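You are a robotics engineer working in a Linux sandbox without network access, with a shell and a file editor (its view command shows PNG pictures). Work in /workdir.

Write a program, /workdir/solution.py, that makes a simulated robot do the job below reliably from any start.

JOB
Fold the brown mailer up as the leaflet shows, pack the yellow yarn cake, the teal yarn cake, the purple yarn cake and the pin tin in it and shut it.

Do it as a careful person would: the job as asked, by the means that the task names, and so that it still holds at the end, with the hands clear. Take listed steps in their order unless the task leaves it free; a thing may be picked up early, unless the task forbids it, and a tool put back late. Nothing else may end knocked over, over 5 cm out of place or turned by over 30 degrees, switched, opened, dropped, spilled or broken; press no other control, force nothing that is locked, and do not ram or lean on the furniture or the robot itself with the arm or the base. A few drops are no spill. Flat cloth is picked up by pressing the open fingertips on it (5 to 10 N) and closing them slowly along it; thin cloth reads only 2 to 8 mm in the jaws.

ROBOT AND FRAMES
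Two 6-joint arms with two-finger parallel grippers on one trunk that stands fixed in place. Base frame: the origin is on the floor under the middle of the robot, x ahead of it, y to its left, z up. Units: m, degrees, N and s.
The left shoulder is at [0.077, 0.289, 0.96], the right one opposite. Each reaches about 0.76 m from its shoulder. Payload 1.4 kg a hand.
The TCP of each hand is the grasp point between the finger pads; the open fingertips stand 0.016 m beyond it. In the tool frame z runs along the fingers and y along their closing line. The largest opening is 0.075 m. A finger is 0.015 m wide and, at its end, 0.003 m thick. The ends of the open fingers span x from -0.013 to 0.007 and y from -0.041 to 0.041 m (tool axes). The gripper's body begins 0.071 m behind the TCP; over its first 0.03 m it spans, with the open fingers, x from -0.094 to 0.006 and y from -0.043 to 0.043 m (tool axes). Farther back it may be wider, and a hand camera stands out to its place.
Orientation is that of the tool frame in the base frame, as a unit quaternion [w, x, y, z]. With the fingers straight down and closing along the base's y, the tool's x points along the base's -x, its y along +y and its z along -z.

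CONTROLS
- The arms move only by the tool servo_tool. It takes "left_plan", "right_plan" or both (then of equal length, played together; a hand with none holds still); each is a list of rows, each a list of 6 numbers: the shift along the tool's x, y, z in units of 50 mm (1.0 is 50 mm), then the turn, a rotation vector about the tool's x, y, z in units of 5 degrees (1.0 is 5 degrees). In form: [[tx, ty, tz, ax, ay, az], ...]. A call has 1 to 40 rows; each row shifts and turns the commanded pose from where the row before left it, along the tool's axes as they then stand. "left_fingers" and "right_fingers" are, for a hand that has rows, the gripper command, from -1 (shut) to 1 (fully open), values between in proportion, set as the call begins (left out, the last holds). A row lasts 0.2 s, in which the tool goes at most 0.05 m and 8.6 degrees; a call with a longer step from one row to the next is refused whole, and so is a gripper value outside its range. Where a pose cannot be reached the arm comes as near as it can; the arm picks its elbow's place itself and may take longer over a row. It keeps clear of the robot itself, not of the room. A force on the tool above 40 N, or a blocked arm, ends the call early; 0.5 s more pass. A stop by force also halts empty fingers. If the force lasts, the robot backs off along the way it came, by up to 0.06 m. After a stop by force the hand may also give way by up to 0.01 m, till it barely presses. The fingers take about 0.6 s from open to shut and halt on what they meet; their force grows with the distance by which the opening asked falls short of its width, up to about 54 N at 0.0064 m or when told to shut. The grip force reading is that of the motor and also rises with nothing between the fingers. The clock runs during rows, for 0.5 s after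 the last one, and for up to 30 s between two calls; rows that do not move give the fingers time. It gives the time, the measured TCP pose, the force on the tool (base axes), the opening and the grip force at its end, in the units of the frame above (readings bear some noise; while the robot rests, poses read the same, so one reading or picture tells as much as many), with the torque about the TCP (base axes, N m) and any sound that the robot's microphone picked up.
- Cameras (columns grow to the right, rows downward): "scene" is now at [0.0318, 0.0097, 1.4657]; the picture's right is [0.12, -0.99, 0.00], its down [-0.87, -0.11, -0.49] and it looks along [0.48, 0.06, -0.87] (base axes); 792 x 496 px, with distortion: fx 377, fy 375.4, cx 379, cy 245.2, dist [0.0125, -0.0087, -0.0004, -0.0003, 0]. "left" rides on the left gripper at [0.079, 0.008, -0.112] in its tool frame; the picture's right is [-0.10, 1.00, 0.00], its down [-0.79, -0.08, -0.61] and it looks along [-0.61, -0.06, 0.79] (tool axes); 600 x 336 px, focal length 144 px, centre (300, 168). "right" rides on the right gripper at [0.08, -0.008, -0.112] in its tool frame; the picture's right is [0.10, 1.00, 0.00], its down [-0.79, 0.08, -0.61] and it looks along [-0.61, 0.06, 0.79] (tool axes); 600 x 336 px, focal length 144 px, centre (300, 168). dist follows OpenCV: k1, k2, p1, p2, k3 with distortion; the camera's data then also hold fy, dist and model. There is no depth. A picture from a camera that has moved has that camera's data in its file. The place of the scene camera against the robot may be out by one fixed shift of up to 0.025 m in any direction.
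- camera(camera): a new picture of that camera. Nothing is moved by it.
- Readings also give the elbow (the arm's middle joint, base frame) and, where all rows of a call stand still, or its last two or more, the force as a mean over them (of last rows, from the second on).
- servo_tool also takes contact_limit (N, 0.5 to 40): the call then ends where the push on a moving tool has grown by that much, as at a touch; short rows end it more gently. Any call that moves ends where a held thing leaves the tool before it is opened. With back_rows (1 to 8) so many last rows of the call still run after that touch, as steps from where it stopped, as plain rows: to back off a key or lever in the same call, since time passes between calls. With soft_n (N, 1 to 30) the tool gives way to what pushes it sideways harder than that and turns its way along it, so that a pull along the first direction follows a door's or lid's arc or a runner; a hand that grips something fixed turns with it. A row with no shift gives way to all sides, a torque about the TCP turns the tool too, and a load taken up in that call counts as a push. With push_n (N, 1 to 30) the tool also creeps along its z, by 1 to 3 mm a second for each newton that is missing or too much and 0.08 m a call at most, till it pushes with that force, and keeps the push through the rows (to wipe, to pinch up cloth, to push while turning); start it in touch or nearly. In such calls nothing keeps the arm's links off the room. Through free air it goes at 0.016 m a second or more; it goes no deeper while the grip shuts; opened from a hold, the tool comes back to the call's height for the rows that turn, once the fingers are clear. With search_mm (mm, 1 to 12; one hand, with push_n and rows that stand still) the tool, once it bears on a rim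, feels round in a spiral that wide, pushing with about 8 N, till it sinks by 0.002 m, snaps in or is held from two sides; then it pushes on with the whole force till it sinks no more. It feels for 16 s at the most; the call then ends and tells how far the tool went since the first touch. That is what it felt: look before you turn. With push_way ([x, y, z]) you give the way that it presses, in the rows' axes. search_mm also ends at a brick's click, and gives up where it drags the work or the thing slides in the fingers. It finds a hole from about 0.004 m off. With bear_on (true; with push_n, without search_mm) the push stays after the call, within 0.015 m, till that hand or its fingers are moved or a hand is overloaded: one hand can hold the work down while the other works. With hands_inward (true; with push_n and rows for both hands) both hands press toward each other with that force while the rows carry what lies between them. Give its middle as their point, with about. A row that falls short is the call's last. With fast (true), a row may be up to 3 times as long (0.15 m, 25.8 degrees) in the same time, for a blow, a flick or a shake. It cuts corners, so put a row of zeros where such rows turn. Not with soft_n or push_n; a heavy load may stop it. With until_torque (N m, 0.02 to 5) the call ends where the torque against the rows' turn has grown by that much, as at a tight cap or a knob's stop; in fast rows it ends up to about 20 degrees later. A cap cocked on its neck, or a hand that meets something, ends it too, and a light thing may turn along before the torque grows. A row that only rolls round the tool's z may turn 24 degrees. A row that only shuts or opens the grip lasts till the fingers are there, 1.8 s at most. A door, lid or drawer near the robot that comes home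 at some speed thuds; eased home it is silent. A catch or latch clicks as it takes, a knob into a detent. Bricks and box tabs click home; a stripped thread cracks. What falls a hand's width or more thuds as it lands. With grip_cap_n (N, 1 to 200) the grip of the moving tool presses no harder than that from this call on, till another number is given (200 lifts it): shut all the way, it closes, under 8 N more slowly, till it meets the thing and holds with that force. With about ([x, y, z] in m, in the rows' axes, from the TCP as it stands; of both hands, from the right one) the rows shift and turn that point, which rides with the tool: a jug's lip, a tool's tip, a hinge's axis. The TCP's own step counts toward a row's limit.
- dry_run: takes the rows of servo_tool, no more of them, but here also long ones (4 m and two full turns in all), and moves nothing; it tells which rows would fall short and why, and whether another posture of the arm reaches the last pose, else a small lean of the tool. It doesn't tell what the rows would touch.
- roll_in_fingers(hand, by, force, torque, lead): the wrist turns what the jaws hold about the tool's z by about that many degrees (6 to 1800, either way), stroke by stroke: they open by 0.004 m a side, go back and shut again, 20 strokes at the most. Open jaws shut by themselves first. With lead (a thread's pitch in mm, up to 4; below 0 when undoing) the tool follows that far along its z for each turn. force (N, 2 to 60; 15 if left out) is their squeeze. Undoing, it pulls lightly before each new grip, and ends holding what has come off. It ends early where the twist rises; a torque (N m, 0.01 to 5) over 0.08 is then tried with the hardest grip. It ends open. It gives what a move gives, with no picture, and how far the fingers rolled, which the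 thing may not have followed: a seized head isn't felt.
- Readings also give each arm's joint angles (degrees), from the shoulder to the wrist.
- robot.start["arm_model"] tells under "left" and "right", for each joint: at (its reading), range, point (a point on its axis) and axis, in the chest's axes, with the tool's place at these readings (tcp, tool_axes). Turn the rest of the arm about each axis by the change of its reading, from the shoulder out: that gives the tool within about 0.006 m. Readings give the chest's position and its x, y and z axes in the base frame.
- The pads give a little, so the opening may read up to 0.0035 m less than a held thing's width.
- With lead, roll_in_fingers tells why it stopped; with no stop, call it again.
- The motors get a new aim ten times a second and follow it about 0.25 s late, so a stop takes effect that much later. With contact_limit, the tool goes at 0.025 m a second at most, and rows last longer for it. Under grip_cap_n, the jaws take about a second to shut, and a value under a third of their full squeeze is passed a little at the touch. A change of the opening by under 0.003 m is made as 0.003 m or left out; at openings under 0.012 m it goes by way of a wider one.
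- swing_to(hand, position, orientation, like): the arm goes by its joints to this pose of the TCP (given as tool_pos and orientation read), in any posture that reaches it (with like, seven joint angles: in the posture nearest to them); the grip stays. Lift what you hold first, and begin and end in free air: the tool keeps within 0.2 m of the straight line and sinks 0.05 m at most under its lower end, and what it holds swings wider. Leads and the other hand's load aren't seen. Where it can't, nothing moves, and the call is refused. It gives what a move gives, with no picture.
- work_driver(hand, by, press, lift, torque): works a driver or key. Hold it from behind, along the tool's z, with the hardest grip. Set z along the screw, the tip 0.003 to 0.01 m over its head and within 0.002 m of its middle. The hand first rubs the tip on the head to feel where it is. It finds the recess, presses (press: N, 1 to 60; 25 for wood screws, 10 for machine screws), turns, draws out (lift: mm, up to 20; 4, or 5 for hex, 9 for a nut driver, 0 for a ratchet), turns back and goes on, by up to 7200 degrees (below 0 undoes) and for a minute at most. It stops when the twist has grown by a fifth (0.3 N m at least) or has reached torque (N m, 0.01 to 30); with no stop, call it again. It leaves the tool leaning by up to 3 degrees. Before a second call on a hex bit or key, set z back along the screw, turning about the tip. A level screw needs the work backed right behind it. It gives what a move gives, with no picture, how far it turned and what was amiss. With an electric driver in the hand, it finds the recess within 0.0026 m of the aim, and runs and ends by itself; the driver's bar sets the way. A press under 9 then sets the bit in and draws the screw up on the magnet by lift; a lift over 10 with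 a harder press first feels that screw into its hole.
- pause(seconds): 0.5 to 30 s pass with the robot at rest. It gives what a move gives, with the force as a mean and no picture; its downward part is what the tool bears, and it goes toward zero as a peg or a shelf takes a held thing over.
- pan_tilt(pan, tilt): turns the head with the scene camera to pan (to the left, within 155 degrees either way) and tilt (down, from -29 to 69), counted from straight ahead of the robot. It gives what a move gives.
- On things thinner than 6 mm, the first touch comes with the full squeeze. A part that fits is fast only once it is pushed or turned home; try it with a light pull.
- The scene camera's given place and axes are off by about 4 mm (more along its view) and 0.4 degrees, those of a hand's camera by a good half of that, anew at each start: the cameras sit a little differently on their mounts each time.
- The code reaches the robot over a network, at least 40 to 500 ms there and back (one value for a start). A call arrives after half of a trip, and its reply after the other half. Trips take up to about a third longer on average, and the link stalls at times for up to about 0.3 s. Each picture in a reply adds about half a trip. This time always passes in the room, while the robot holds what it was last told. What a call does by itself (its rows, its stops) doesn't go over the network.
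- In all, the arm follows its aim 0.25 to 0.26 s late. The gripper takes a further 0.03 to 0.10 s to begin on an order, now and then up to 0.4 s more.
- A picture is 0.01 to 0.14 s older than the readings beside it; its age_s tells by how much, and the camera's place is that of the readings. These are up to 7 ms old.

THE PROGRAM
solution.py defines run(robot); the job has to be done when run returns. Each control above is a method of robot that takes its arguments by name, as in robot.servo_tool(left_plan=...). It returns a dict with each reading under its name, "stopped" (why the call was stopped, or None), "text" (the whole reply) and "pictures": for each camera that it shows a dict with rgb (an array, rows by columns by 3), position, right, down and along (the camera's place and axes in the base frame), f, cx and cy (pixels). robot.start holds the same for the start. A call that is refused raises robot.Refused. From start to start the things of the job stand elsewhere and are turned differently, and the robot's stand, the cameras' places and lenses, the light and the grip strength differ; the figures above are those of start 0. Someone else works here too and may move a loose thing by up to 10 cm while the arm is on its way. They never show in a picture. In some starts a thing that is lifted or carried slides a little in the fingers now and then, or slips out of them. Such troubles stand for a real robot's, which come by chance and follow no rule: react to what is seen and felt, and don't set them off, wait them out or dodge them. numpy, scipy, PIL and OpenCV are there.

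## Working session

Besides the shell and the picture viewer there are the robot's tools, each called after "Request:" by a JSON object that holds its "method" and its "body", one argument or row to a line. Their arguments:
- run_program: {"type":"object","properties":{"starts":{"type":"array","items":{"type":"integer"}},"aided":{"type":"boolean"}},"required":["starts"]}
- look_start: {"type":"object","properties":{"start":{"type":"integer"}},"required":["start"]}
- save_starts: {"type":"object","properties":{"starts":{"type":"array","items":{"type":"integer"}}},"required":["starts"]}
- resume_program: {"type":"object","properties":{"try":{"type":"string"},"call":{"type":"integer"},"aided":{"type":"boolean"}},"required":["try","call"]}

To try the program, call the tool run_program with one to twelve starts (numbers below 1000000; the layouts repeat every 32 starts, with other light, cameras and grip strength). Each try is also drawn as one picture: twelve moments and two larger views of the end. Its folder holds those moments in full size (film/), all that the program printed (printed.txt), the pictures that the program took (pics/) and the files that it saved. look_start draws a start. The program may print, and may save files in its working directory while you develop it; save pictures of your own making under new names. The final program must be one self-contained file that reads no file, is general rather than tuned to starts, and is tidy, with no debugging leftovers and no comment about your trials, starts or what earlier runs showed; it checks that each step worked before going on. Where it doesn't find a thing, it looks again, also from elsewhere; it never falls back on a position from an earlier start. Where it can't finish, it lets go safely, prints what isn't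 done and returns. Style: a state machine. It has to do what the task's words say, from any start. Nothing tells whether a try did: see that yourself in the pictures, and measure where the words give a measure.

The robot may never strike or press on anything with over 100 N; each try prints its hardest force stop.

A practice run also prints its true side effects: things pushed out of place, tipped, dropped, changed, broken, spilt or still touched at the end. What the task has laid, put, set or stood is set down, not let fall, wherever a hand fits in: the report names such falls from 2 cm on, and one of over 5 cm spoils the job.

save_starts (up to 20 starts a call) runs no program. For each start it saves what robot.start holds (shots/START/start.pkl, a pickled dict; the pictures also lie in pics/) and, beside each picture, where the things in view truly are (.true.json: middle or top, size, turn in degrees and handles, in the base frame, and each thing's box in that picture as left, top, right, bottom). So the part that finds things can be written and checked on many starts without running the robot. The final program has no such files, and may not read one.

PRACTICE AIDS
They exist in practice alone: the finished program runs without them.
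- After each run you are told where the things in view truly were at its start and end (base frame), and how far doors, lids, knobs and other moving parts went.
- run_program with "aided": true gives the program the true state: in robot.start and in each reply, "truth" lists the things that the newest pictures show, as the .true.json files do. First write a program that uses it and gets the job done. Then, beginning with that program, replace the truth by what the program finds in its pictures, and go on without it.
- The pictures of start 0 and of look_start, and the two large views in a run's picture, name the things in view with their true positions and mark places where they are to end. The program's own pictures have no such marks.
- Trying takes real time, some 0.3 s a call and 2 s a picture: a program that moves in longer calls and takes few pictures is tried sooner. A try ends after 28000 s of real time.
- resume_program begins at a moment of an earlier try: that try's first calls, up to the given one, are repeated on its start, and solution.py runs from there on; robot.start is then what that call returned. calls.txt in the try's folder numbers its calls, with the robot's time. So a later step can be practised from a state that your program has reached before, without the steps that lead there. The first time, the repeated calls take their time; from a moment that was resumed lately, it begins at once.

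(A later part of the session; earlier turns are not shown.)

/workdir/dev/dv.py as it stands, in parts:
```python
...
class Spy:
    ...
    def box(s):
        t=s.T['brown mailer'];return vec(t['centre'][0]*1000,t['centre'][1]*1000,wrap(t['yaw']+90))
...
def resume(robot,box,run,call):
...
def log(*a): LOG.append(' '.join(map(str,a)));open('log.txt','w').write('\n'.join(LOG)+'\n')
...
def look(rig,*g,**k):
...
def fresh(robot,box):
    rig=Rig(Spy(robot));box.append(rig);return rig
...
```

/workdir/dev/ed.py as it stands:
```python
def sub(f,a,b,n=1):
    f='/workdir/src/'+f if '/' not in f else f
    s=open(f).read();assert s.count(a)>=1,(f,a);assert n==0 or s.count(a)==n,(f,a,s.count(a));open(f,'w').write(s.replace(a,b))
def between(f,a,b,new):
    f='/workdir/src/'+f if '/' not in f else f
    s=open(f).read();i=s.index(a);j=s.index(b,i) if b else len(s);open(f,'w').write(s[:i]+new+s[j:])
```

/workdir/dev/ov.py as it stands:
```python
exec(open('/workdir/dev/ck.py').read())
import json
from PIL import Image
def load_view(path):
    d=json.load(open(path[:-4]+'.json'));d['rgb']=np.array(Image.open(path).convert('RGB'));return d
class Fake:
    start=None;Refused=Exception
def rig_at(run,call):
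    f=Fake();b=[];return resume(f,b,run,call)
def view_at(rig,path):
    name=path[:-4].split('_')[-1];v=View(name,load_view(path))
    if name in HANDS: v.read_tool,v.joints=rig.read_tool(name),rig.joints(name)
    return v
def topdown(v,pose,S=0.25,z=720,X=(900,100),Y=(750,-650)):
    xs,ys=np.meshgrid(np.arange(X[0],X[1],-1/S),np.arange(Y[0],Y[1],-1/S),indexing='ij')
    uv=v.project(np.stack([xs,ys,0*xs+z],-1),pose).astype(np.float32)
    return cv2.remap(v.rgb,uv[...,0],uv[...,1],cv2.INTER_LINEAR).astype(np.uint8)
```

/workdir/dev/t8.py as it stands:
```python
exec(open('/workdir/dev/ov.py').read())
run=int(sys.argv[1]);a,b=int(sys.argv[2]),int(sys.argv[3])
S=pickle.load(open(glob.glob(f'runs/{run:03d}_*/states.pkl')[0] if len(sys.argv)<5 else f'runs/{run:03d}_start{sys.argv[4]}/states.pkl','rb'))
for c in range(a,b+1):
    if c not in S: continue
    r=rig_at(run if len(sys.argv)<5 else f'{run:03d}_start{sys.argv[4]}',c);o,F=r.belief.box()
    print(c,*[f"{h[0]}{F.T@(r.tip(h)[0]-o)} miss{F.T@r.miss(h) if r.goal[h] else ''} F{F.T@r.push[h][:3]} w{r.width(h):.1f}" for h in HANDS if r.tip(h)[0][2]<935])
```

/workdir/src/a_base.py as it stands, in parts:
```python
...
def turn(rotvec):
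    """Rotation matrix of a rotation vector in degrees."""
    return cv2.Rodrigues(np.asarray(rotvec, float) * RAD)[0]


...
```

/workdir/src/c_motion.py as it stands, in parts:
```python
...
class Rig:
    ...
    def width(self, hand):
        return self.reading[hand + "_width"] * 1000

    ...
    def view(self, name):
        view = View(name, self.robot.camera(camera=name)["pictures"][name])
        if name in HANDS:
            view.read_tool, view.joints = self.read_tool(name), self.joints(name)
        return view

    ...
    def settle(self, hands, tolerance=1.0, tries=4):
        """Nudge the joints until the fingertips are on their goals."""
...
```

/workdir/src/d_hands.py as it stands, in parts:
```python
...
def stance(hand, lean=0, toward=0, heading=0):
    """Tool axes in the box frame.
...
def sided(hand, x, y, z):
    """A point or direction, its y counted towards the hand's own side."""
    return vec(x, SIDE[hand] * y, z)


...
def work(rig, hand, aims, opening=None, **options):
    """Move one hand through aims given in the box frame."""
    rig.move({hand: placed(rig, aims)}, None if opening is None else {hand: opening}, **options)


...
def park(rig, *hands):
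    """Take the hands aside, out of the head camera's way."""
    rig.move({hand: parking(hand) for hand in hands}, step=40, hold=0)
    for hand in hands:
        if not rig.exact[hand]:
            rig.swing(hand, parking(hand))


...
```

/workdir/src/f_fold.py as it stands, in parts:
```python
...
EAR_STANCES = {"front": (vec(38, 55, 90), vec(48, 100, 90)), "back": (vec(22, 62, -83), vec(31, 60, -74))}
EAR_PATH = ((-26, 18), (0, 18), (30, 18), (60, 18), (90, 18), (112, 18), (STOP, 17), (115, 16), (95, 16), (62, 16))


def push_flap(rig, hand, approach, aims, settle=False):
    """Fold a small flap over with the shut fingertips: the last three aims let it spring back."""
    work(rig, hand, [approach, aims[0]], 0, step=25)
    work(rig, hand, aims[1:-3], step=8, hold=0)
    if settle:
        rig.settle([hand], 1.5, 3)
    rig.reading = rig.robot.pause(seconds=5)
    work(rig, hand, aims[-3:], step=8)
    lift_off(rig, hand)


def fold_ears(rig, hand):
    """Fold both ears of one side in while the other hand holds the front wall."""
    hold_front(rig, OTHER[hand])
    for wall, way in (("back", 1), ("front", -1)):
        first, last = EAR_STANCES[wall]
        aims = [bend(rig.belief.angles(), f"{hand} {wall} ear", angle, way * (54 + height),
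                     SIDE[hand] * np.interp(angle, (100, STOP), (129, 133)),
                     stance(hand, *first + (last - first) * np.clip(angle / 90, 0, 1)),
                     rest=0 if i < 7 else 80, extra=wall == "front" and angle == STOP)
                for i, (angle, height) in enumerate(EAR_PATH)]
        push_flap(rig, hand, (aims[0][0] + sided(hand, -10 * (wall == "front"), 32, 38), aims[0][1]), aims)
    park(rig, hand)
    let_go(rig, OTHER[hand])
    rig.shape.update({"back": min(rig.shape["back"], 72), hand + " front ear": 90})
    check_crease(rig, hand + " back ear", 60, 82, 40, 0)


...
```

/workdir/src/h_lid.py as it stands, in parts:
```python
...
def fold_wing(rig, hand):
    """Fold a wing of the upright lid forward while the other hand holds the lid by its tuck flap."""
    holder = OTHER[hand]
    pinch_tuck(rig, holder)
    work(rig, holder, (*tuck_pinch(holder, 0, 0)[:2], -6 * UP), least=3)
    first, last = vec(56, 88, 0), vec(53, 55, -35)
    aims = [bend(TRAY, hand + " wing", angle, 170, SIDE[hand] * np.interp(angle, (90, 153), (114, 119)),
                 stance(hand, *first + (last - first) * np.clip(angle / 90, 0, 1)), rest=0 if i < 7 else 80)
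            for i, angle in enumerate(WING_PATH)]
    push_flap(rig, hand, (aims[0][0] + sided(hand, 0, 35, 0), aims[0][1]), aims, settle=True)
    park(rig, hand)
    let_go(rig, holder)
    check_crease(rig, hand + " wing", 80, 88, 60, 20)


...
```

```bash
cd /workdir; python3 dev/t8.py 103 107 146 65; echo; python3 dev/t8.py 103 117 172 66; echo; python3 dev/t8.py 103 136 177 70
```

```text
107 r[-78.6 -35.2  32.1] miss[3.3 0.2 0.6] F[0. 0. 0.] w74.2
108 r[-75.9 -36.3   8.4] miss[0.6 1.3 0.2] F[0. 0. 0.] w74.2
110 r[-75.1 -34.9   8.5] miss[-0.2 -0.1  0.1] F[0. 0. 0.] w74.2
111 r[-78.1 -37.9  -0.6] miss[2.8 2.9 3.2] F[ 0.  0. -7.] w74.2
112 r[-76.2 -38.2  -1.9] miss[3.  3.2 4.6] F[  2.5   0.  -22. ] w64.3
113 r[-76.2 -38.2  -0.9] miss[3.  3.2 4.8] F[  2.5   0.  -22. ] w64.3
114 r[-48.5 -36.    4.5] miss[-16.4   1.   20.6] F[  2.5   0.  -22. ] w12.5
115 r[-66.4 -32.1  54.3] miss[-0.3 -2.9 -6.5] F[0. 0. 0.] w16.3
116 r[-55.4 -38.3  87.5] miss[ 0.6  0.3 -1.6] F[0. 0. 0.] w16.3
117
118
119
120 r[-77.2 -35.4  31.7] miss[1.9 0.4 0.9] F[0. 0. 0.] w74.9
121 r[-77.2 -36.1   7.9] miss[2.  1.1 0.7] F[0. 0. 0.] w74.9
124 r[-75.7 -35.7   8.7] miss[ 0.4  0.7 -0. ] F[0. 0. 0.] w74.9
125 r[-79.2 -38.3  -0.5] miss[3.9 3.3 3.1] F[ 0.  0. -7.] w74.9
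126 r[-76.5 -39.3  -2.1] miss[3.3 4.3 4.8] F[  2.5   0.  -22. ] w64.1
127 r[-76.6 -39.1  -1. ] miss[3.4 4.1 4.9] F[  2.5   0.  -22. ] w64.1
128 r[-51.2 -36.4   0.3] miss[-13.7   1.4  24.8] F[  2.5   0.  -22. ] w0.0
129 r[-67.5 -30.9  53.8] miss[ 0.8 -4.1 -5.9] F[0. 0. 0.] w4.1
130 r[-55.7 -38.3  86.5] miss[ 0.9  0.3 -0.6] F[0. 0. 0.] w4.1
131
132
133
134 r[-77.3 -35.3  31.6] miss[2.  0.3 1. ] F[0. 0. 0.] w74.2
135 r[-76.6 -35.2   7.8] miss[1.4 0.2 0.8] F[0. 0. 0.] w74.2
138 r[-73.7 -34.2   9.5] miss[-1.5 -0.8 -0.9] F[0. 0. 0.] w74.2
139 r[-79.5 -38.9  -0.7] miss[4.3 3.9 3.3] F[ 0.  0. -7.] w74.4
140 r[-76.3 -39.6  -2. ] miss[3.  4.6 4.7] F[  2.5  -0.  -22. ] w61.7
141 r[-76.2 -39.5  -1.1] miss[3.  4.5 5. ] F[  2.5  -0.  -22. ] w61.4
142 r[-67.2 -38.   15.9] miss[2.3 3.  9.2] F[  2.5  -0.  -22. ] w47.8
143 r[-68.2 -30.6  54.3] miss[ 1.5 -4.4 -6.5] F[0. 0. 0.] w51.8
144 r[-55.9 -38.   86.5] miss[ 1.2  0.1 -0.7] F[0. 0. 0.] w51.8
145
146

117
118 r[-78.5 -33.1  32.4] miss[ 3.2 -1.9  0.3] F[0. 0. 0.] w74.4
119 r[-75.4 -33.8   8. ] miss[ 0.1 -1.2  0.6] F[0. 0. 0.] w74.4
122 r[-76.1 -35.7   7.9] miss[0.8 0.7 0.7] F[0. 0. 0.] w74.4
123 r[-76.9 -35.9   0.5] miss[1.6 0.9 2.1] F[ 0.  0. -7.] w74.4
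124 r[-75.2 -36.   -0.5] miss[1.9 1.  3.3] F[  2.5  -0.  -22. ] w64.7
125 r[-75.3 -35.9   0.9] miss[2.1 0.9 3. ] F[  2.5  -0.  -22. ] w64.7
126 r[-46.2 -32.6   0.8] miss[-18.7  -2.4  24.3] F[  2.5  -0.  -22. ] w0.0
127 r[-67.5 -30.2  54. ] miss[ 0.8 -4.8 -6.2] F[0. 0. 0.] w4.0
128 r[-55.4 -38.4  87.9] miss[ 0.6  0.5 -2. ] F[0. 0. 0.] w4.0
129
130
131
132 r[-75.6 -33.3  32.3] miss[ 0.3 -1.7  0.4] F[0. 0. 0.] w73.9
133 r[-74.8 -33.8   7.9] miss[-0.5 -1.2  0.7] F[0. 0. 0.] w73.9
136 r[-74.4 -34.    9.8] miss[-0.9 -1.  -1.2] F[0. 0. 0.] w73.9
137 r[-78.1 -37.4   0.6] miss[2.8 2.4 2. ] F[ 0.  0. -7.] w73.9
138 r[-76.  -36.9  -0.2] miss[2.7 1.9 2.9] F[  2.5  -0.  -22. ] w63.6
139 r[-76.1 -36.7   1.2] miss[2.9 1.7 2.7] F[  2.5  -0.  -22. ] w63.6
140 r[-53.8 -35.2   6. ] miss[-11.1   0.2  19. ] F[  2.5  -0.  -22. ] w15.8
141 r[-63.8 -31.5  55.7] miss[-2.9 -3.5 -7.9] F[0. 0. 0.] w20.2
142 r[-56.1 -39.2  85.3] miss[1.3 1.3 0.6] F[0. 0. 0.] w20.2
143
144
145
146 l[-5.2 60.8 55.6] miss[ 0.2 -0.8  0.7] F[0. 0. 0.] w0.0 r[ -6.9 -58.2  55.6] miss[ 1.9 -1.8  0.7] F[0. 0. 0.] w0.0
147 l[-7.4 64.4  5.6] miss[ 2.4 -4.4  0.6] F[ 0.  0. -8.] w0.0 r[-11.3 -62.9   4. ] miss[6.3 2.9 2.2] F[ 0.  0. -8.] w0.0
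148 l[-0.5 61.8  5.7] miss[ 2.8 -2.6  0.5] F[ 2.3 -0.2 -8. ] w0.0 r[ -3.2 -64.7   4.1] miss[5.9 4.  2.2] F[ 2.3 -0.2 -8. ] w0.0
149 l[-0.2 62.   5.4] miss[ 4.7 -2.9  0.9] F[ 2.3 -0.2 -8. ] w0.0 r[ -2.7 -64.7   3.8] miss[8.1 3.8 2.5] F[ 2.3 -0.1 -8. ] w0.0
150 l[-0.  62.   5.4] miss[ 6.8 -3.2  0.9] F[ 2.4 -0.1 -8. ] w0.0 r[ -2.5 -64.8   3.5] miss[10.7  3.7  2.8] F[ 2.4 -0.1 -8. ] w0.0
   ![0] stopped in row 4 (left hand): the force on the tool passed its limit at 40 N (the readings are from after the stop); the commanded pose is now the measured one ['stopped in row 4 (left hand): the force on the tool passed its limit at 40 N (the readings are from after the stop); the commanded pose is now the measured one']
151 l[ 0.1 60.5  6.3] miss[0. 0. 0.] F[ 2.7 -0.  -8. ] w9.9 r[ -0.5 -63.9   4.5] miss[11.5  2.6  1.7] F[ 2.6 -0.  -8. ] w0.0
152 l[ 2.4 61.3  6.4] miss[-2.4 -0.9 -0.1] F[0. 0. 0.] w0.0 r[ -0.6 -63.8   4.6] miss[11.6  2.4  1.6] F[ 2.6 -0.  -8. ] w0.0
153 l[ 1.6 61.3  7.2] miss[-1.6 -0.8 -0.9] F[0. 0. 0.] w29.9 r[ -0.6 -63.8   4.6] miss[11.6  2.4  1.6] F[ 2.6 -0.  -8. ] w0.0
154 l[ 4.6 76.4 75.8] miss[-3.6  2.1 -1.8] F[0. 0. 0.] w29.9 r[ -0.6 -63.8   4.7] miss[11.6  2.4  1.5] F[ 2.6 -0.  -8. ] w0.0
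156 r[ -0.7 -63.8   4.7] miss[0. 0. 0.] F[ 2.6 -0.  -8. ] w0.0
157 r[ -0.1 -63.6   4.4] miss[-0.6 -0.2  0.3] F[0. 0. 0.] w0.0
158 r[ -1.2 -63.2   5.2] miss[ 0.5 -0.6 -0.5] F[0. 0. 0.] w20.0
159 r[  3.8 -80.1  74.1] miss[-3.3 -1.4 -1.7] F[0. 0. 0.] w20.0
161
162
163 r[-76.3 -33.3  29. ] miss[ 1.  -1.7  3.6] F[0. 0. 0.] w74.4
164 r[-75.9 -33.5   7.6] miss[ 0.6 -1.5  1. ] F[0. 0. 0.] w74.4
167 r[-75.2 -35.3   8.4] miss[-0.   0.3  0.2] F[0. 0. 0.] w74.4
168 r[-77.  -36.5   0.5] miss[1.8 1.5 2.2] F[ 0.  0. -7.] w74.4
169 r[-77.  -36.1   0.1] miss[3.7 1.1 2.7] F[  2.5  -0.  -22. ] w57.2
170 r[-79.  -35.9   1.2] miss[5.8 0.9 2.7] F[  2.5  -0.  -22. ] w51.9
   ![0] stopped in row 9 (right hand): the force on the tool passed its limit at 40 N (the readings are from after the stop); the commanded pose is now the measured one ['stopped in row 9 (right hand): the force on the tool passed its limit at 40 N (the readings are from after the stop); the commanded pose is now the measured one']
171 r[-74.7 -34.1  14.8] miss[0. 0. 0.] F[  2.5  -0.  -22. ] w47.3
172 r[-75.  -34.   15.7] miss[ 0.3 -0.2 -0.9] F[0. 0. 0.] w47.1

136
137 r[-76.3 -32.8  30.1] miss[ 1.  -2.2  2.5] F[0. 0. 0.] w74.8
138 r[-76.5 -35.6   6.3] miss[1.2 0.6 2.3] F[0. 0. 0.] w74.8
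141 r[-77.4 -36.4   8.3] miss[2.2 1.4 0.3] F[0. 0. 0.] w74.8
142 r[-79.4 -36.8   0.2] miss[4.1 1.8 2.4] F[ 0.  0. -7.] w74.5
143 r[-76.2 -36.7  -0.8] miss[3.  1.7 3.6] F[  2.5  -0.  -22. ] w63.7
144 r[-76.2 -36.7   0. ] miss[2.9 1.7 3.9] F[  2.5  -0.  -22. ] w63.6
145 r[-53.5 -35.4   6.6] miss[-11.4   0.4  18.5] F[  2.5  -0.  -22. ] w19.0
146 r[-68.2 -33.4  50.7] miss[ 1.5 -1.6 -2.9] F[0. 0. 0.] w22.7
147 r[-58.3 -38.5  84.4] miss[3.5 0.6 1.5] F[0. 0. 0.] w22.7
148
149
150
151 r[-75.6 -33.9  30.2] miss[ 0.3 -1.1  2.4] F[0. 0. 0.] w75.0
152 r[-77.3 -35.3   5.7] miss[2.  0.3 3. ] F[0. 0. 0.] w75.0
155 r[-77.4 -34.5   8. ] miss[ 2.1 -0.5  0.6] F[0. 0. 0.] w75.0
156 r[-78.7 -35.   -0. ] miss[ 3.4 -0.   2.7] F[ 0.  0. -7.] w74.9
157 r[-76.5 -35.   -0.8] miss[ 3.2 -0.   3.6] F[  2.5   0.  -22. ] w62.9
158 r[-76.3 -34.5   0.3] miss[ 3.1 -0.5  3.6] F[  2.5   0.  -22. ] w62.7
159 r[-68.3 -34.7  18.5] miss[ 3.4 -0.3  6.6] F[  2.5   0.  -22. ] w43.8
160 r[-68.4 -30.   49.8] miss[ 1.6 -5.  -1.9] F[0. 0. 0.] w47.7
161 r[-58.1 -38.1  83.7] miss[3.3 0.2 2.1] F[0. 0. 0.] w47.7
162
163
164
165 r[-76.2 -34.1  30.3] miss[ 0.9 -0.9  2.3] F[0. 0. 0.] w74.8
166 r[-77.5 -35.3   6. ] miss[2.2 0.3 2.6] F[0. 0. 0.] w74.8
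169 r[-71.7 -33.1   9.3] miss[-3.6 -1.9 -0.7] F[0. 0. 0.] w74.8
170 r[-76.7 -36.5   0. ] miss[1.5 1.5 2.6] F[ 0.  0. -7.] w74.6
171 r[-74.8 -36.2  -0.8] miss[1.5 1.2 3.6] F[  2.5   0.  -22. ] w59.4
172 r[-75.2 -36.2   0.2] miss[2.  1.2 3.7] F[  2.5   0.  -22. ] w56.7
173 r[-68.1 -35.8  14.8] miss[ 3.2  0.8 10.3] F[  2.5   0.  -22. ] w42.1
174 r[-69.8 -30.7  50.8] miss[ 3.1 -4.3 -3. ] F[0. 0. 0.] w46.2
175 r[-56.3 -39.   85.3] miss[1.5 1.1 0.6] F[0. 0. 0.] w46.2
176
177
```

```bash
cd /workdir; python3 - <<'E'
exec(open('/workdir/dev/ed.py').read())
sub('f_fold.py','''def push_flap(rig, hand, approach, aims, settle=False):
    """Fold a small flap over with the shut fingertips: the last three aims let it spring back."""
    work(rig, hand, [approach, aims[0]], 0, step=25)
''','''def push_flap(rig, hand, approach, aims, settle=False):
    """Fold a small flap over with the shut fingertips.

    The approach counts from the first aim; the last three aims let the flap spring back.
    """
    way = [(aims[0][0] + sided(hand, *offset), aims[0][1]) for offset in approach]
    work(rig, hand, way[0], 0, step=25, hold=1)
    work(rig, hand, way[1:] + aims[:1], step=12, hold=0)
''')
sub('f_fold.py','''        push_flap(rig, hand, (aims[0][0] + sided(hand, -10 * (wall == "front"), 32, 38), aims[0][1]), aims)''',
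'''        push_flap(rig, hand, EAR_APPROACHES[wall], aims)''')
sub('f_fold.py','''EAR_PATH =''','''EAR_APPROACHES = {"front": [(-10, 36, 38)], "back": [(12, 40, 40), (12, 32, 6), (8, 8, 2)]}
EAR_PATH =''')
sub('h_lid.py','(aims[0][0] + sided(hand, 0, 35, 0), aims[0][1]), aims','[(4, 40, 0)], aims')
E
cat > solution.py <<'E'
exec(open('/workdir/dev/dv.py').read())
def trial(rig,hand,tag,cap=7.6,press=22,share=.6,reseat=None,lean=8,level0=0,inward=2.5):
    crease,outward,length,axes=sided(hand,-54,35,0),vec(-1,0,0),52.5,stance(hand,lean,90,90)
    hinge, span = np.cross(outward, UP), length + 14
    level, wide = -132 / span+level0, min(75, span + 8)
    corner = UP * 6.5 * abs(axes[2, 0])
    closing = axes[:, 1] * np.sign(axes[:, 1] @ outward)
    def aim(height, angle, opening, down=0, inward=0, share=0):
        lever, behind = turn(hinge * angle), 16 if opening > span else 14
        place = crease + UP * (CARD + height) - outward * behind + lever @ (corner + closing * opening / 2)
        return place, lever @ axes, np.r_[-down * UP - inward * outward, np.cross(outward * span * share / 2, down * UP)]
    out=[]
    def note(see=False):
        R=rig.belief.box()[1].T@rig.tip(hand)[1];c=R[:,1]*np.sign(R[:,1]@outward)
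        s=f'{np.degrees(np.arcsin(c[2])):.1f}/w{rig.width(hand):.1f}'
        if see: rig.view(hand);s+=f"/F{rig.robot.fresh.get('front')}"
        out.append(s)
    work(rig, hand, aim(20, level, wide), wide, step=30,grip_cap_n=200)
    work(rig, hand, aim(6, level, wide), step=8)
    rig.settle([hand], 1, 3)
    work(rig, hand, [aim(0, level, wide, 4), aim(0, level, wide, 7)], step=3);note()
    work(rig, hand, aim(0, level, span, press, inward, share), 0, least=4, hold=6, grip_cap_n=cap);note()
    if reseat is not None: work(rig, hand, aim(0, level, span, press, inward, reseat), least=3, hold=3);note()
    work(rig, hand, aim(0, level + 2, span, press, inward, 1), least=3, hold=0);note(True)
    work(rig, hand, aim(0, level+7, span, press, inward, 1), step=10, hold=2);note(True)
    work(rig, hand, aim(20, level, span), rig.width(hand) + 6, step=10, grip_cap_n=200)
    log(tag,*out)
    park(rig,hand);look(rig)
@dev
def run(robot,box):
    rig=resume(robot,box,'103_start65',106)
    trial(rig,'right','base')
    trial(rig,'right','reseat0',reseat=0)
    trial(rig,'right','share.3',share=.3)
    trial(rig,'right','cap5',cap=5)
    trial(rig,'right','cap12',cap=12,share=.4)
    trial(rig,'right','lean0',lean=0)
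    trial(rig,'right','lean20',lean=20)
    trial(rig,'right','press13',cap=4.9,press=13)
E
```

```text
(no output)
```

Request:
{"method": "resume_program", "body": {
  "try": "103_start65",
  "call": 106,
  "aided": true
}}

```text
start 65: the program ran to its end; ended at 366 s after 104 calls; force stops 0; side effects: none; picture: runs/104_start65/film.png
truly, at the start (base frame, m): brown mailer middle [0.445, -0.104, 0.721], turned -93.0 degrees; yellow yarn cake middle [0.574, -0.278, 0.734], turned 69.0 degrees; brown mailer inside top [0.449, -0.104, 0.723], turned -93.0 degrees; teal yarn cake middle [0.453, -0.391, 0.734], turned -65.0 degrees; purple yarn cake middle [0.545, 0.325, 0.734], turned -56.0 degrees; pin tin middle [0.321, 0.168, 0.73], turned 12.0 degrees; brown mailer left front ear middle [0.373, 0.019, 0.721], turned to -0.0 degrees (shut 90.0, open 0.0); brown mailer left inner wall middle [0.456, 0.08, 0.721], turned to 0.0 degrees (shut 90.0, open 0.0); brown mailer left wall top middle [0.454, 0.051, 0.721], turned to 0.0 degrees (shut 90.0, open 0.0); brown mailer left outer wall middle [0.452, 0.021, 0.721], turned to -0.0 degrees (shut 90.0, open 0.0); brown mailer front wall middle [0.365, -0.1, 0.721], turned to 0.0 degrees (shut 90.0, open 0.0); brown mailer left back ear middle [0.531, 0.01, 0.721], turned to 0.0 degrees (shut 90.0, open 0.0); brown mailer back wall middle [0.526, -0.109, 0.721], turned to -0.0 degrees (shut 90.0, open 0.0); brown mailer left lid wing middle [0.611, -0.007, 0.721], turned to 0.0 degrees (shut 90.0, open 0.0); brown mailer right front ear middle [0.36, -0.218, 0.721], turned to -0.0 degrees (shut 90.0, open 0.0); brown mailer right inner wall middle [0.435, -0.288, 0.721], turned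 to 0.0 degrees (shut 90.0, open 0.0)
truly, at the end (base frame, m): brown mailer middle [0.379, -0.02, 0.721], turned -91.0 degrees; yellow yarn cake middle [0.541, -0.366, 0.734], turned 70.0 degrees; brown mailer inside top [0.383, -0.02, 0.723], turned -91.0 degrees; teal yarn cake middle [0.453, -0.391, 0.734], turned -65.0 degrees; purple yarn cake middle [0.545, 0.325, 0.734], turned -56.0 degrees; pin tin middle [0.389, 0.35, 0.73], turned 12.0 degrees; brown mailer right inner wall middle [0.375, -0.204, 0.722], turned to -0.0 degrees (shut 90.0, open 0.0); brown mailer right wall top middle [0.376, -0.175, 0.722], turned to 0.1 degrees (shut 90.0, open 0.0); brown mailer right front ear middle [0.297, -0.137, 0.722], turned to 0.0 degrees (shut 90.0, open 0.0); brown mailer left inner wall middle [0.382, 0.164, 0.722], turned to 0.1 degrees (shut 90.0, open 0.0); brown mailer right outer wall middle [0.376, -0.145, 0.722], turned to 0.0 degrees (shut 90.0, open 0.0); brown mailer left wall top middle [0.381, 0.135, 0.722], turned to -0.1 degrees (shut 90.0, open 0.0); brown mailer left front ear middle [0.301, 0.1, 0.722], turned to 0.0 degrees (shut 90.0, open 0.0); brown mailer left outer wall middle [0.381, 0.105, 0.722], turned to 0.0 degrees (shut 90.0, open 0.0); brown mailer right back ear middle [0.456, -0.14, 0.722], turned to 0.0 degrees (shut 90.0, open 0.0); brown mailer left back ear middle [0.46, 0.097, 0.722], turned to 0.0 degrees (shut 90.0, open 0.0)
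truly, parts that move: brown mailer left front ear turns from 90 (shut) to 0 (open) degrees: -0 at the start, -0 to -0 on the way, 0 at the end; brown mailer left inner wall turns from 90 (shut) to 0 (open) degrees: 0 at the start, 0 to 0.1 on the way, 0.1 at the end; brown mailer left wall top turns from 90 (shut) to 0 (open) degrees: 0 at the start, -0.1 to 0 on the way, -0.1 at the end; brown mailer left outer wall turns from 90 (shut) to 0 (open) degrees: -0 at the start, -0 to 0.1 on the way, 0 at the end; brown mailer front wall turns from 90 (shut) to 0 (open) degrees: 0 at the start, 0 to 9 on the way, 0.5 at the end; brown mailer left back ear turns from 90 (shut) to 0 (open) degrees: 0 at the start, 0 to 0 on the way, 0 at the end; brown mailer back wall turns from 90 (shut) to 0 (open) degrees: -0 at the start, -0 to -0 on the way, 0 at the end; brown mailer left lid wing turns from 90 (shut) to 0 (open) degrees: 0 at the start, 0 to 0 on the way, 0 at the end
END call 210
```

```bash
cd /workdir; cut -c1-200 runs/104_start65/log.txt
```

```text
base -1.4/w74.2 -1.8/w64.1 0.3/w64.1/F2.5 5.1/w63.8/F8.4
  [120] box[389. -20.   0.] e[ 1.   0.3 -0.3]
reseat0 -1.1/w74.9 -1.8/w63.8 -1.9/w63.8 0.1/w63.6/F2.3 5.4/w61.9/F8.8
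  [135] box[388. -19.   0.] e[ 0.8 -0.4 -0.5]
share.3 -1.6/w74.9 -1.8/w64.3 0.3/w64.1/F2.6 5.2/w63.8/F8.6
  [149] box[386. -19.  -1.] e[ 1.2 -0.4  0.4]
cap5 -1.4/w74.9 -1.8/w64.3 0.1/w64.3/F2.2 4.9/w64.1/F8.4
  [160] box[385. -19.  -1.] e[ 0.9 -0.3  0.3]
cap12 -1.3/w73.9 -1.7/w63.8 0.6/w63.6/F2.9 5.2/w63.4/F8.5
  [174] box[383. -19.  -1.] e[ 1.6 -0.3  0.2]
lean0 -1.6/w74.4 -1.9/w65.3 0.1/w65.3/F2.7 5.2/w64.8/F9.0
  [185] box[382. -19.  -1.] e[ 0.8 -0.4  0.2]
lean20 -1.3/w74.9 -1.7/w61.9 0.9/w61.9/F2.8 5.4/w61.7/F8.6
  [199] box[379. -20.  -1.] e[ 1.4 -0.4  0.1]
press13 -1.3/w74.6 -2.0/w62.9 0.2/w62.6/F2.7 5.0/w51.8/F0.5
  [210] box[379. -20.  -1.] e[ 0.5 -0.2 -0.1]
END call 210
```

```bash
cd /workdir; ls; wc -l src/*.py; cat src/a_base.py
```

```text
dev
old
pics
runs
shots
solution.py
src
start0
  177 src/a_base.py
  249 src/b_vision.py
  148 src/b_worlds.py
  195 src/c_motion.py
   95 src/d_hands.py
  132 src/d_looks.py
  369 src/e_table.py
  312 src/f_fold.py
   34 src/g_pack.py
  125 src/h_lid.py
   72 src/i_run.py
 1908 total
"""Fold the brown mailer as its leaflet shows, pack three yarn cakes and the pin tin, shut it.

Lengths are in millimetres and angles in degrees unless a name says otherwise.  The box frame
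has its origin on the table under the middle of the mailer's floor, x towards the lid, y to the left.
"""
import itertools
import re

import cv2
import numpy as np
from scipy.spatial.transform import Rotation

HANDS = ("left", "right")
SIDE = {"left": 1, "right": -1}
OTHER = {"left": "right", "right": "left"}
RAD = np.pi / 180
UP = np.array([0.0, 0.0, 1.0])
DOWN = np.diag([-1.0, 1.0, -1.0])


class Failure(Exception):
    """A step did not work and could not be made good."""


# ---------------------------------------------------------------- geometry

def vec(*values):
    return np.array(values, float)


def unit(v):
    return np.asarray(v, float) / np.linalg.norm(v)


def turn(rotvec):
    """Rotation matrix of a rotation vector in degrees."""
    return cv2.Rodrigues(np.asarray(rotvec, float) * RAD)[0]


def rotvec(matrix):
    return Rotation.from_matrix(matrix).as_rotvec() / RAD


def rx(angle):
    return turn((angle, 0, 0))


def ry(angle):
    return turn((0, angle, 0))


def rz(angle):
    return turn((0, 0, angle))


def wrap(angle):
    return (angle + 180) % 360 - 180


def blend(a, b, share):
    """The pose that lies this share of the way from pose a to pose b."""
    return a[0] + (b[0] - a[0]) * share, a[1] @ turn(rotvec(a[1].T @ b[1]) * share)


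# ---------------------------------------------------------------- arm kinematics

JOINT_POINTS = vec((60, 300, 960), (80, 300, 960), (80, 300, 1224), (325, 300, 1284),
                   (399, 300, 1323.5), (434.3, 300, 1284), (565.3, 300, 1240))
JOINT_ZERO = vec(0, 0, 90, 0, 90, 0)
JOINT_LOW = vec(-145, -85, 30, -84, 8, -114)
JOINT_HIGH = vec(170, 115, 172, 84, 172, 114)
JOINT_AXES = {s: vec((0, 0, -s), (0, 1, 0), (0, 1, 0), (0, 1, 0), (0, 0, s), (-s, 0, 0)) for s in (1, -1)}
LINK_WAYS = np.array([unit(JOINT_POINTS[j + 1] - JOINT_POINTS[j]) for j in (1, 2, 3)])
EXACT_ARM = np.zeros(15)
TIP = vec(0, 0, 16)  # the end of the shut fingers in the tool frame


def chain(hand, joints, errors=EXACT_ARM):
    """Tool place, tool axes, joint places and joint axes.

    errors holds the joints' offsets (6), the mount's shift and turn (6) and the links' stretch (3).
    """
    points = JOINT_POINTS.copy()
    points[2:5] += np.cumsum(LINK_WAYS * errors[12:15, None], axis=0)
    points[5:] += points[4] - JOINT_POINTS[4]
    points[:, 1] *= SIDE[hand]
    axes = JOINT_AXES[SIDE[hand]]
    angles = joints + errors[:6] - JOINT_ZERO
    frame = turn(errors[9:12])
    shift = points[0] - frame @ points[0] + errors[6:9]
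    places, ways = np.empty((6, 3)), np.empty((6, 3))
    for j in range(6):
        places[j], ways[j] = frame @ points[j] + shift, frame @ axes[j]
        frame = frame @ turn(axes[j] * angles[j])
        shift = places[j] - frame @ points[j]
    return frame @ points[6] + shift, frame @ vec((0, 0, 1), (0, 1, 0), (-1, 0, 0)), places, ways


def jacobian(point, places, ways):
    """Shift (mm) and turn (degrees) of a point on the tool for a degree of each joint."""
    return np.vstack([np.cross(ways, point - places).T * RAD, ways.T])


def solve_arm(hand, pose, seed=None, errors=EXACT_ARM):
    """Joint angles for a pose of the fingertips, and by how much they miss it (the place counts most)."""
    place, axes = pose
    if seed is None:
        bearing = np.arctan2(SIDE[hand] * place[1] - 300, place[0] - 60) / RAD
        seed = vec(-bearing, 45, 90, 45, 90, 0)
    joints, weight = seed.copy(), vec(1, 1, 1, 0.7, 0.7, 0.7)
    for _ in range(40):
        at, frame, places, ways = chain(hand, joints, errors)
        at = at + frame @ TIP
        miss = np.r_[place - at, rotvec(axes @ frame.T)] * weight
        slope = jacobian(at, places, ways) * weight[:, None]
        pull = slope.T @ miss
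        slope[:, ((joints <= JOINT_LOW) & (pull < 0)) | ((joints >= JOINT_HIGH) & (pull > 0))] = 0
        step = np.linalg.solve(slope.T @ slope + (0.002 + 0.02 * np.linalg.norm(miss)) * np.eye(6), slope.T @ miss)
        if np.abs(step).max() < 0.003:
            break
        joints = np.clip(joints + step * min(1, 12 / np.abs(step).max()), JOINT_LOW, JOINT_HIGH)
    return joints, np.linalg.norm(miss)


# ---------------------------------------------------------------- the mailer

CARD = 3.0


def build_panels():
    """Each panel of the flat blank: its parent, its crease (point and axis) and its outline."""
    def whole(half):
        return half + [(x, -y) for x, y in half[::-1]]

    table = {
        "floor": (None, (0, 0), (0, 1), whole([(-54, 98.2), (54, 98.2)])),
        "front": ("floor", (-54, 0), (0, 1),
                  whole([(-97.5, 2), (-100, 7.5), (-106.5, 10.5), (-106.5, 95), (-54, 95)])),
        "back": ("floor", (54, 0), (0, -1), whole([(54, 95), (107, 95)])),
        "lid": ("back", (107, 0), (0, -1), whole([(107, 87.2), (211.5, 87.2)])),
        "tuck": ("lid", (211.5, 0), (0, -1), whole([(211.5, 82), (238, 82), (248, 79.3), (255.3, 72), (258, 62)])),
    }
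    ear = [(57, 95), (57, 140), (61, 144), (90, 144), (102.5, 122), (105, 95)]
    tabbed = [(51.5, 158.1), (48.5, 208.5), (38, 208.5), (37, 212), (19, 212), (18, 208.5)]
    wing = [(109, 87.2), (111, 97), (120, 109), (135, 122), (155, 131), (191, 131), (205, 87.2)]
    for hand, s in SIDE.items():
        for name, parent, crease, outline in (
                ("outer", "floor", 98.2, [(-54, 98.2), (-54, 151.3), (54, 151.3), (54, 98.2)]),
                ("rim", hand + " outer", 151.3, [(-51.5, 151.3), (-51.5, 158.1), (51.5, 158.1), (51.5, 151.3)]),
                ("inner", hand + " rim", 158.1, tabbed + [(-x, y) for x, y in tabbed[::-1]]),
                ("front ear", "front", 95, [(-x, y) for x, y in ear]),
                ("back ear", "back", 95, ear),
                ("wing", "lid", 87.2, wing)):
            table[f"{hand} {name}"] = (parent, (0, s * crease), (s, 0), [(x, s * y) for x, y in outline])
    return {name: (parent, vec(*point, CARD / 2), vec(*axis, 0), vec(*outline))
            for name, (parent, point, axis, outline) in table.items()}


PANELS = build_panels()
CREASES = [name for name in PANELS if name != "floor"]


def panel_frames(angles):
    """For each panel, the turn and shift that take it from the flat blank to its folded place."""
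    frames = {"floor": (np.eye(3), np.zeros(3))}
    for name in CREASES:
        parent, point, axis, _ = PANELS[name]
        frame, shift = frames[parent]
        fold = frame @ turn(axis * angles.get(name, 0))
        frames[name] = fold, shift + frame @ point - fold @ point
    return frames


def on_panel(angles, name, x, y, z=CARD / 2):
    """Where a point of the flat blank lies in the box frame when the creases stand at these angles."""
    frame, shift = panel_frames(angles)[name]
    return frame @ vec(x, y, z) + shift
```

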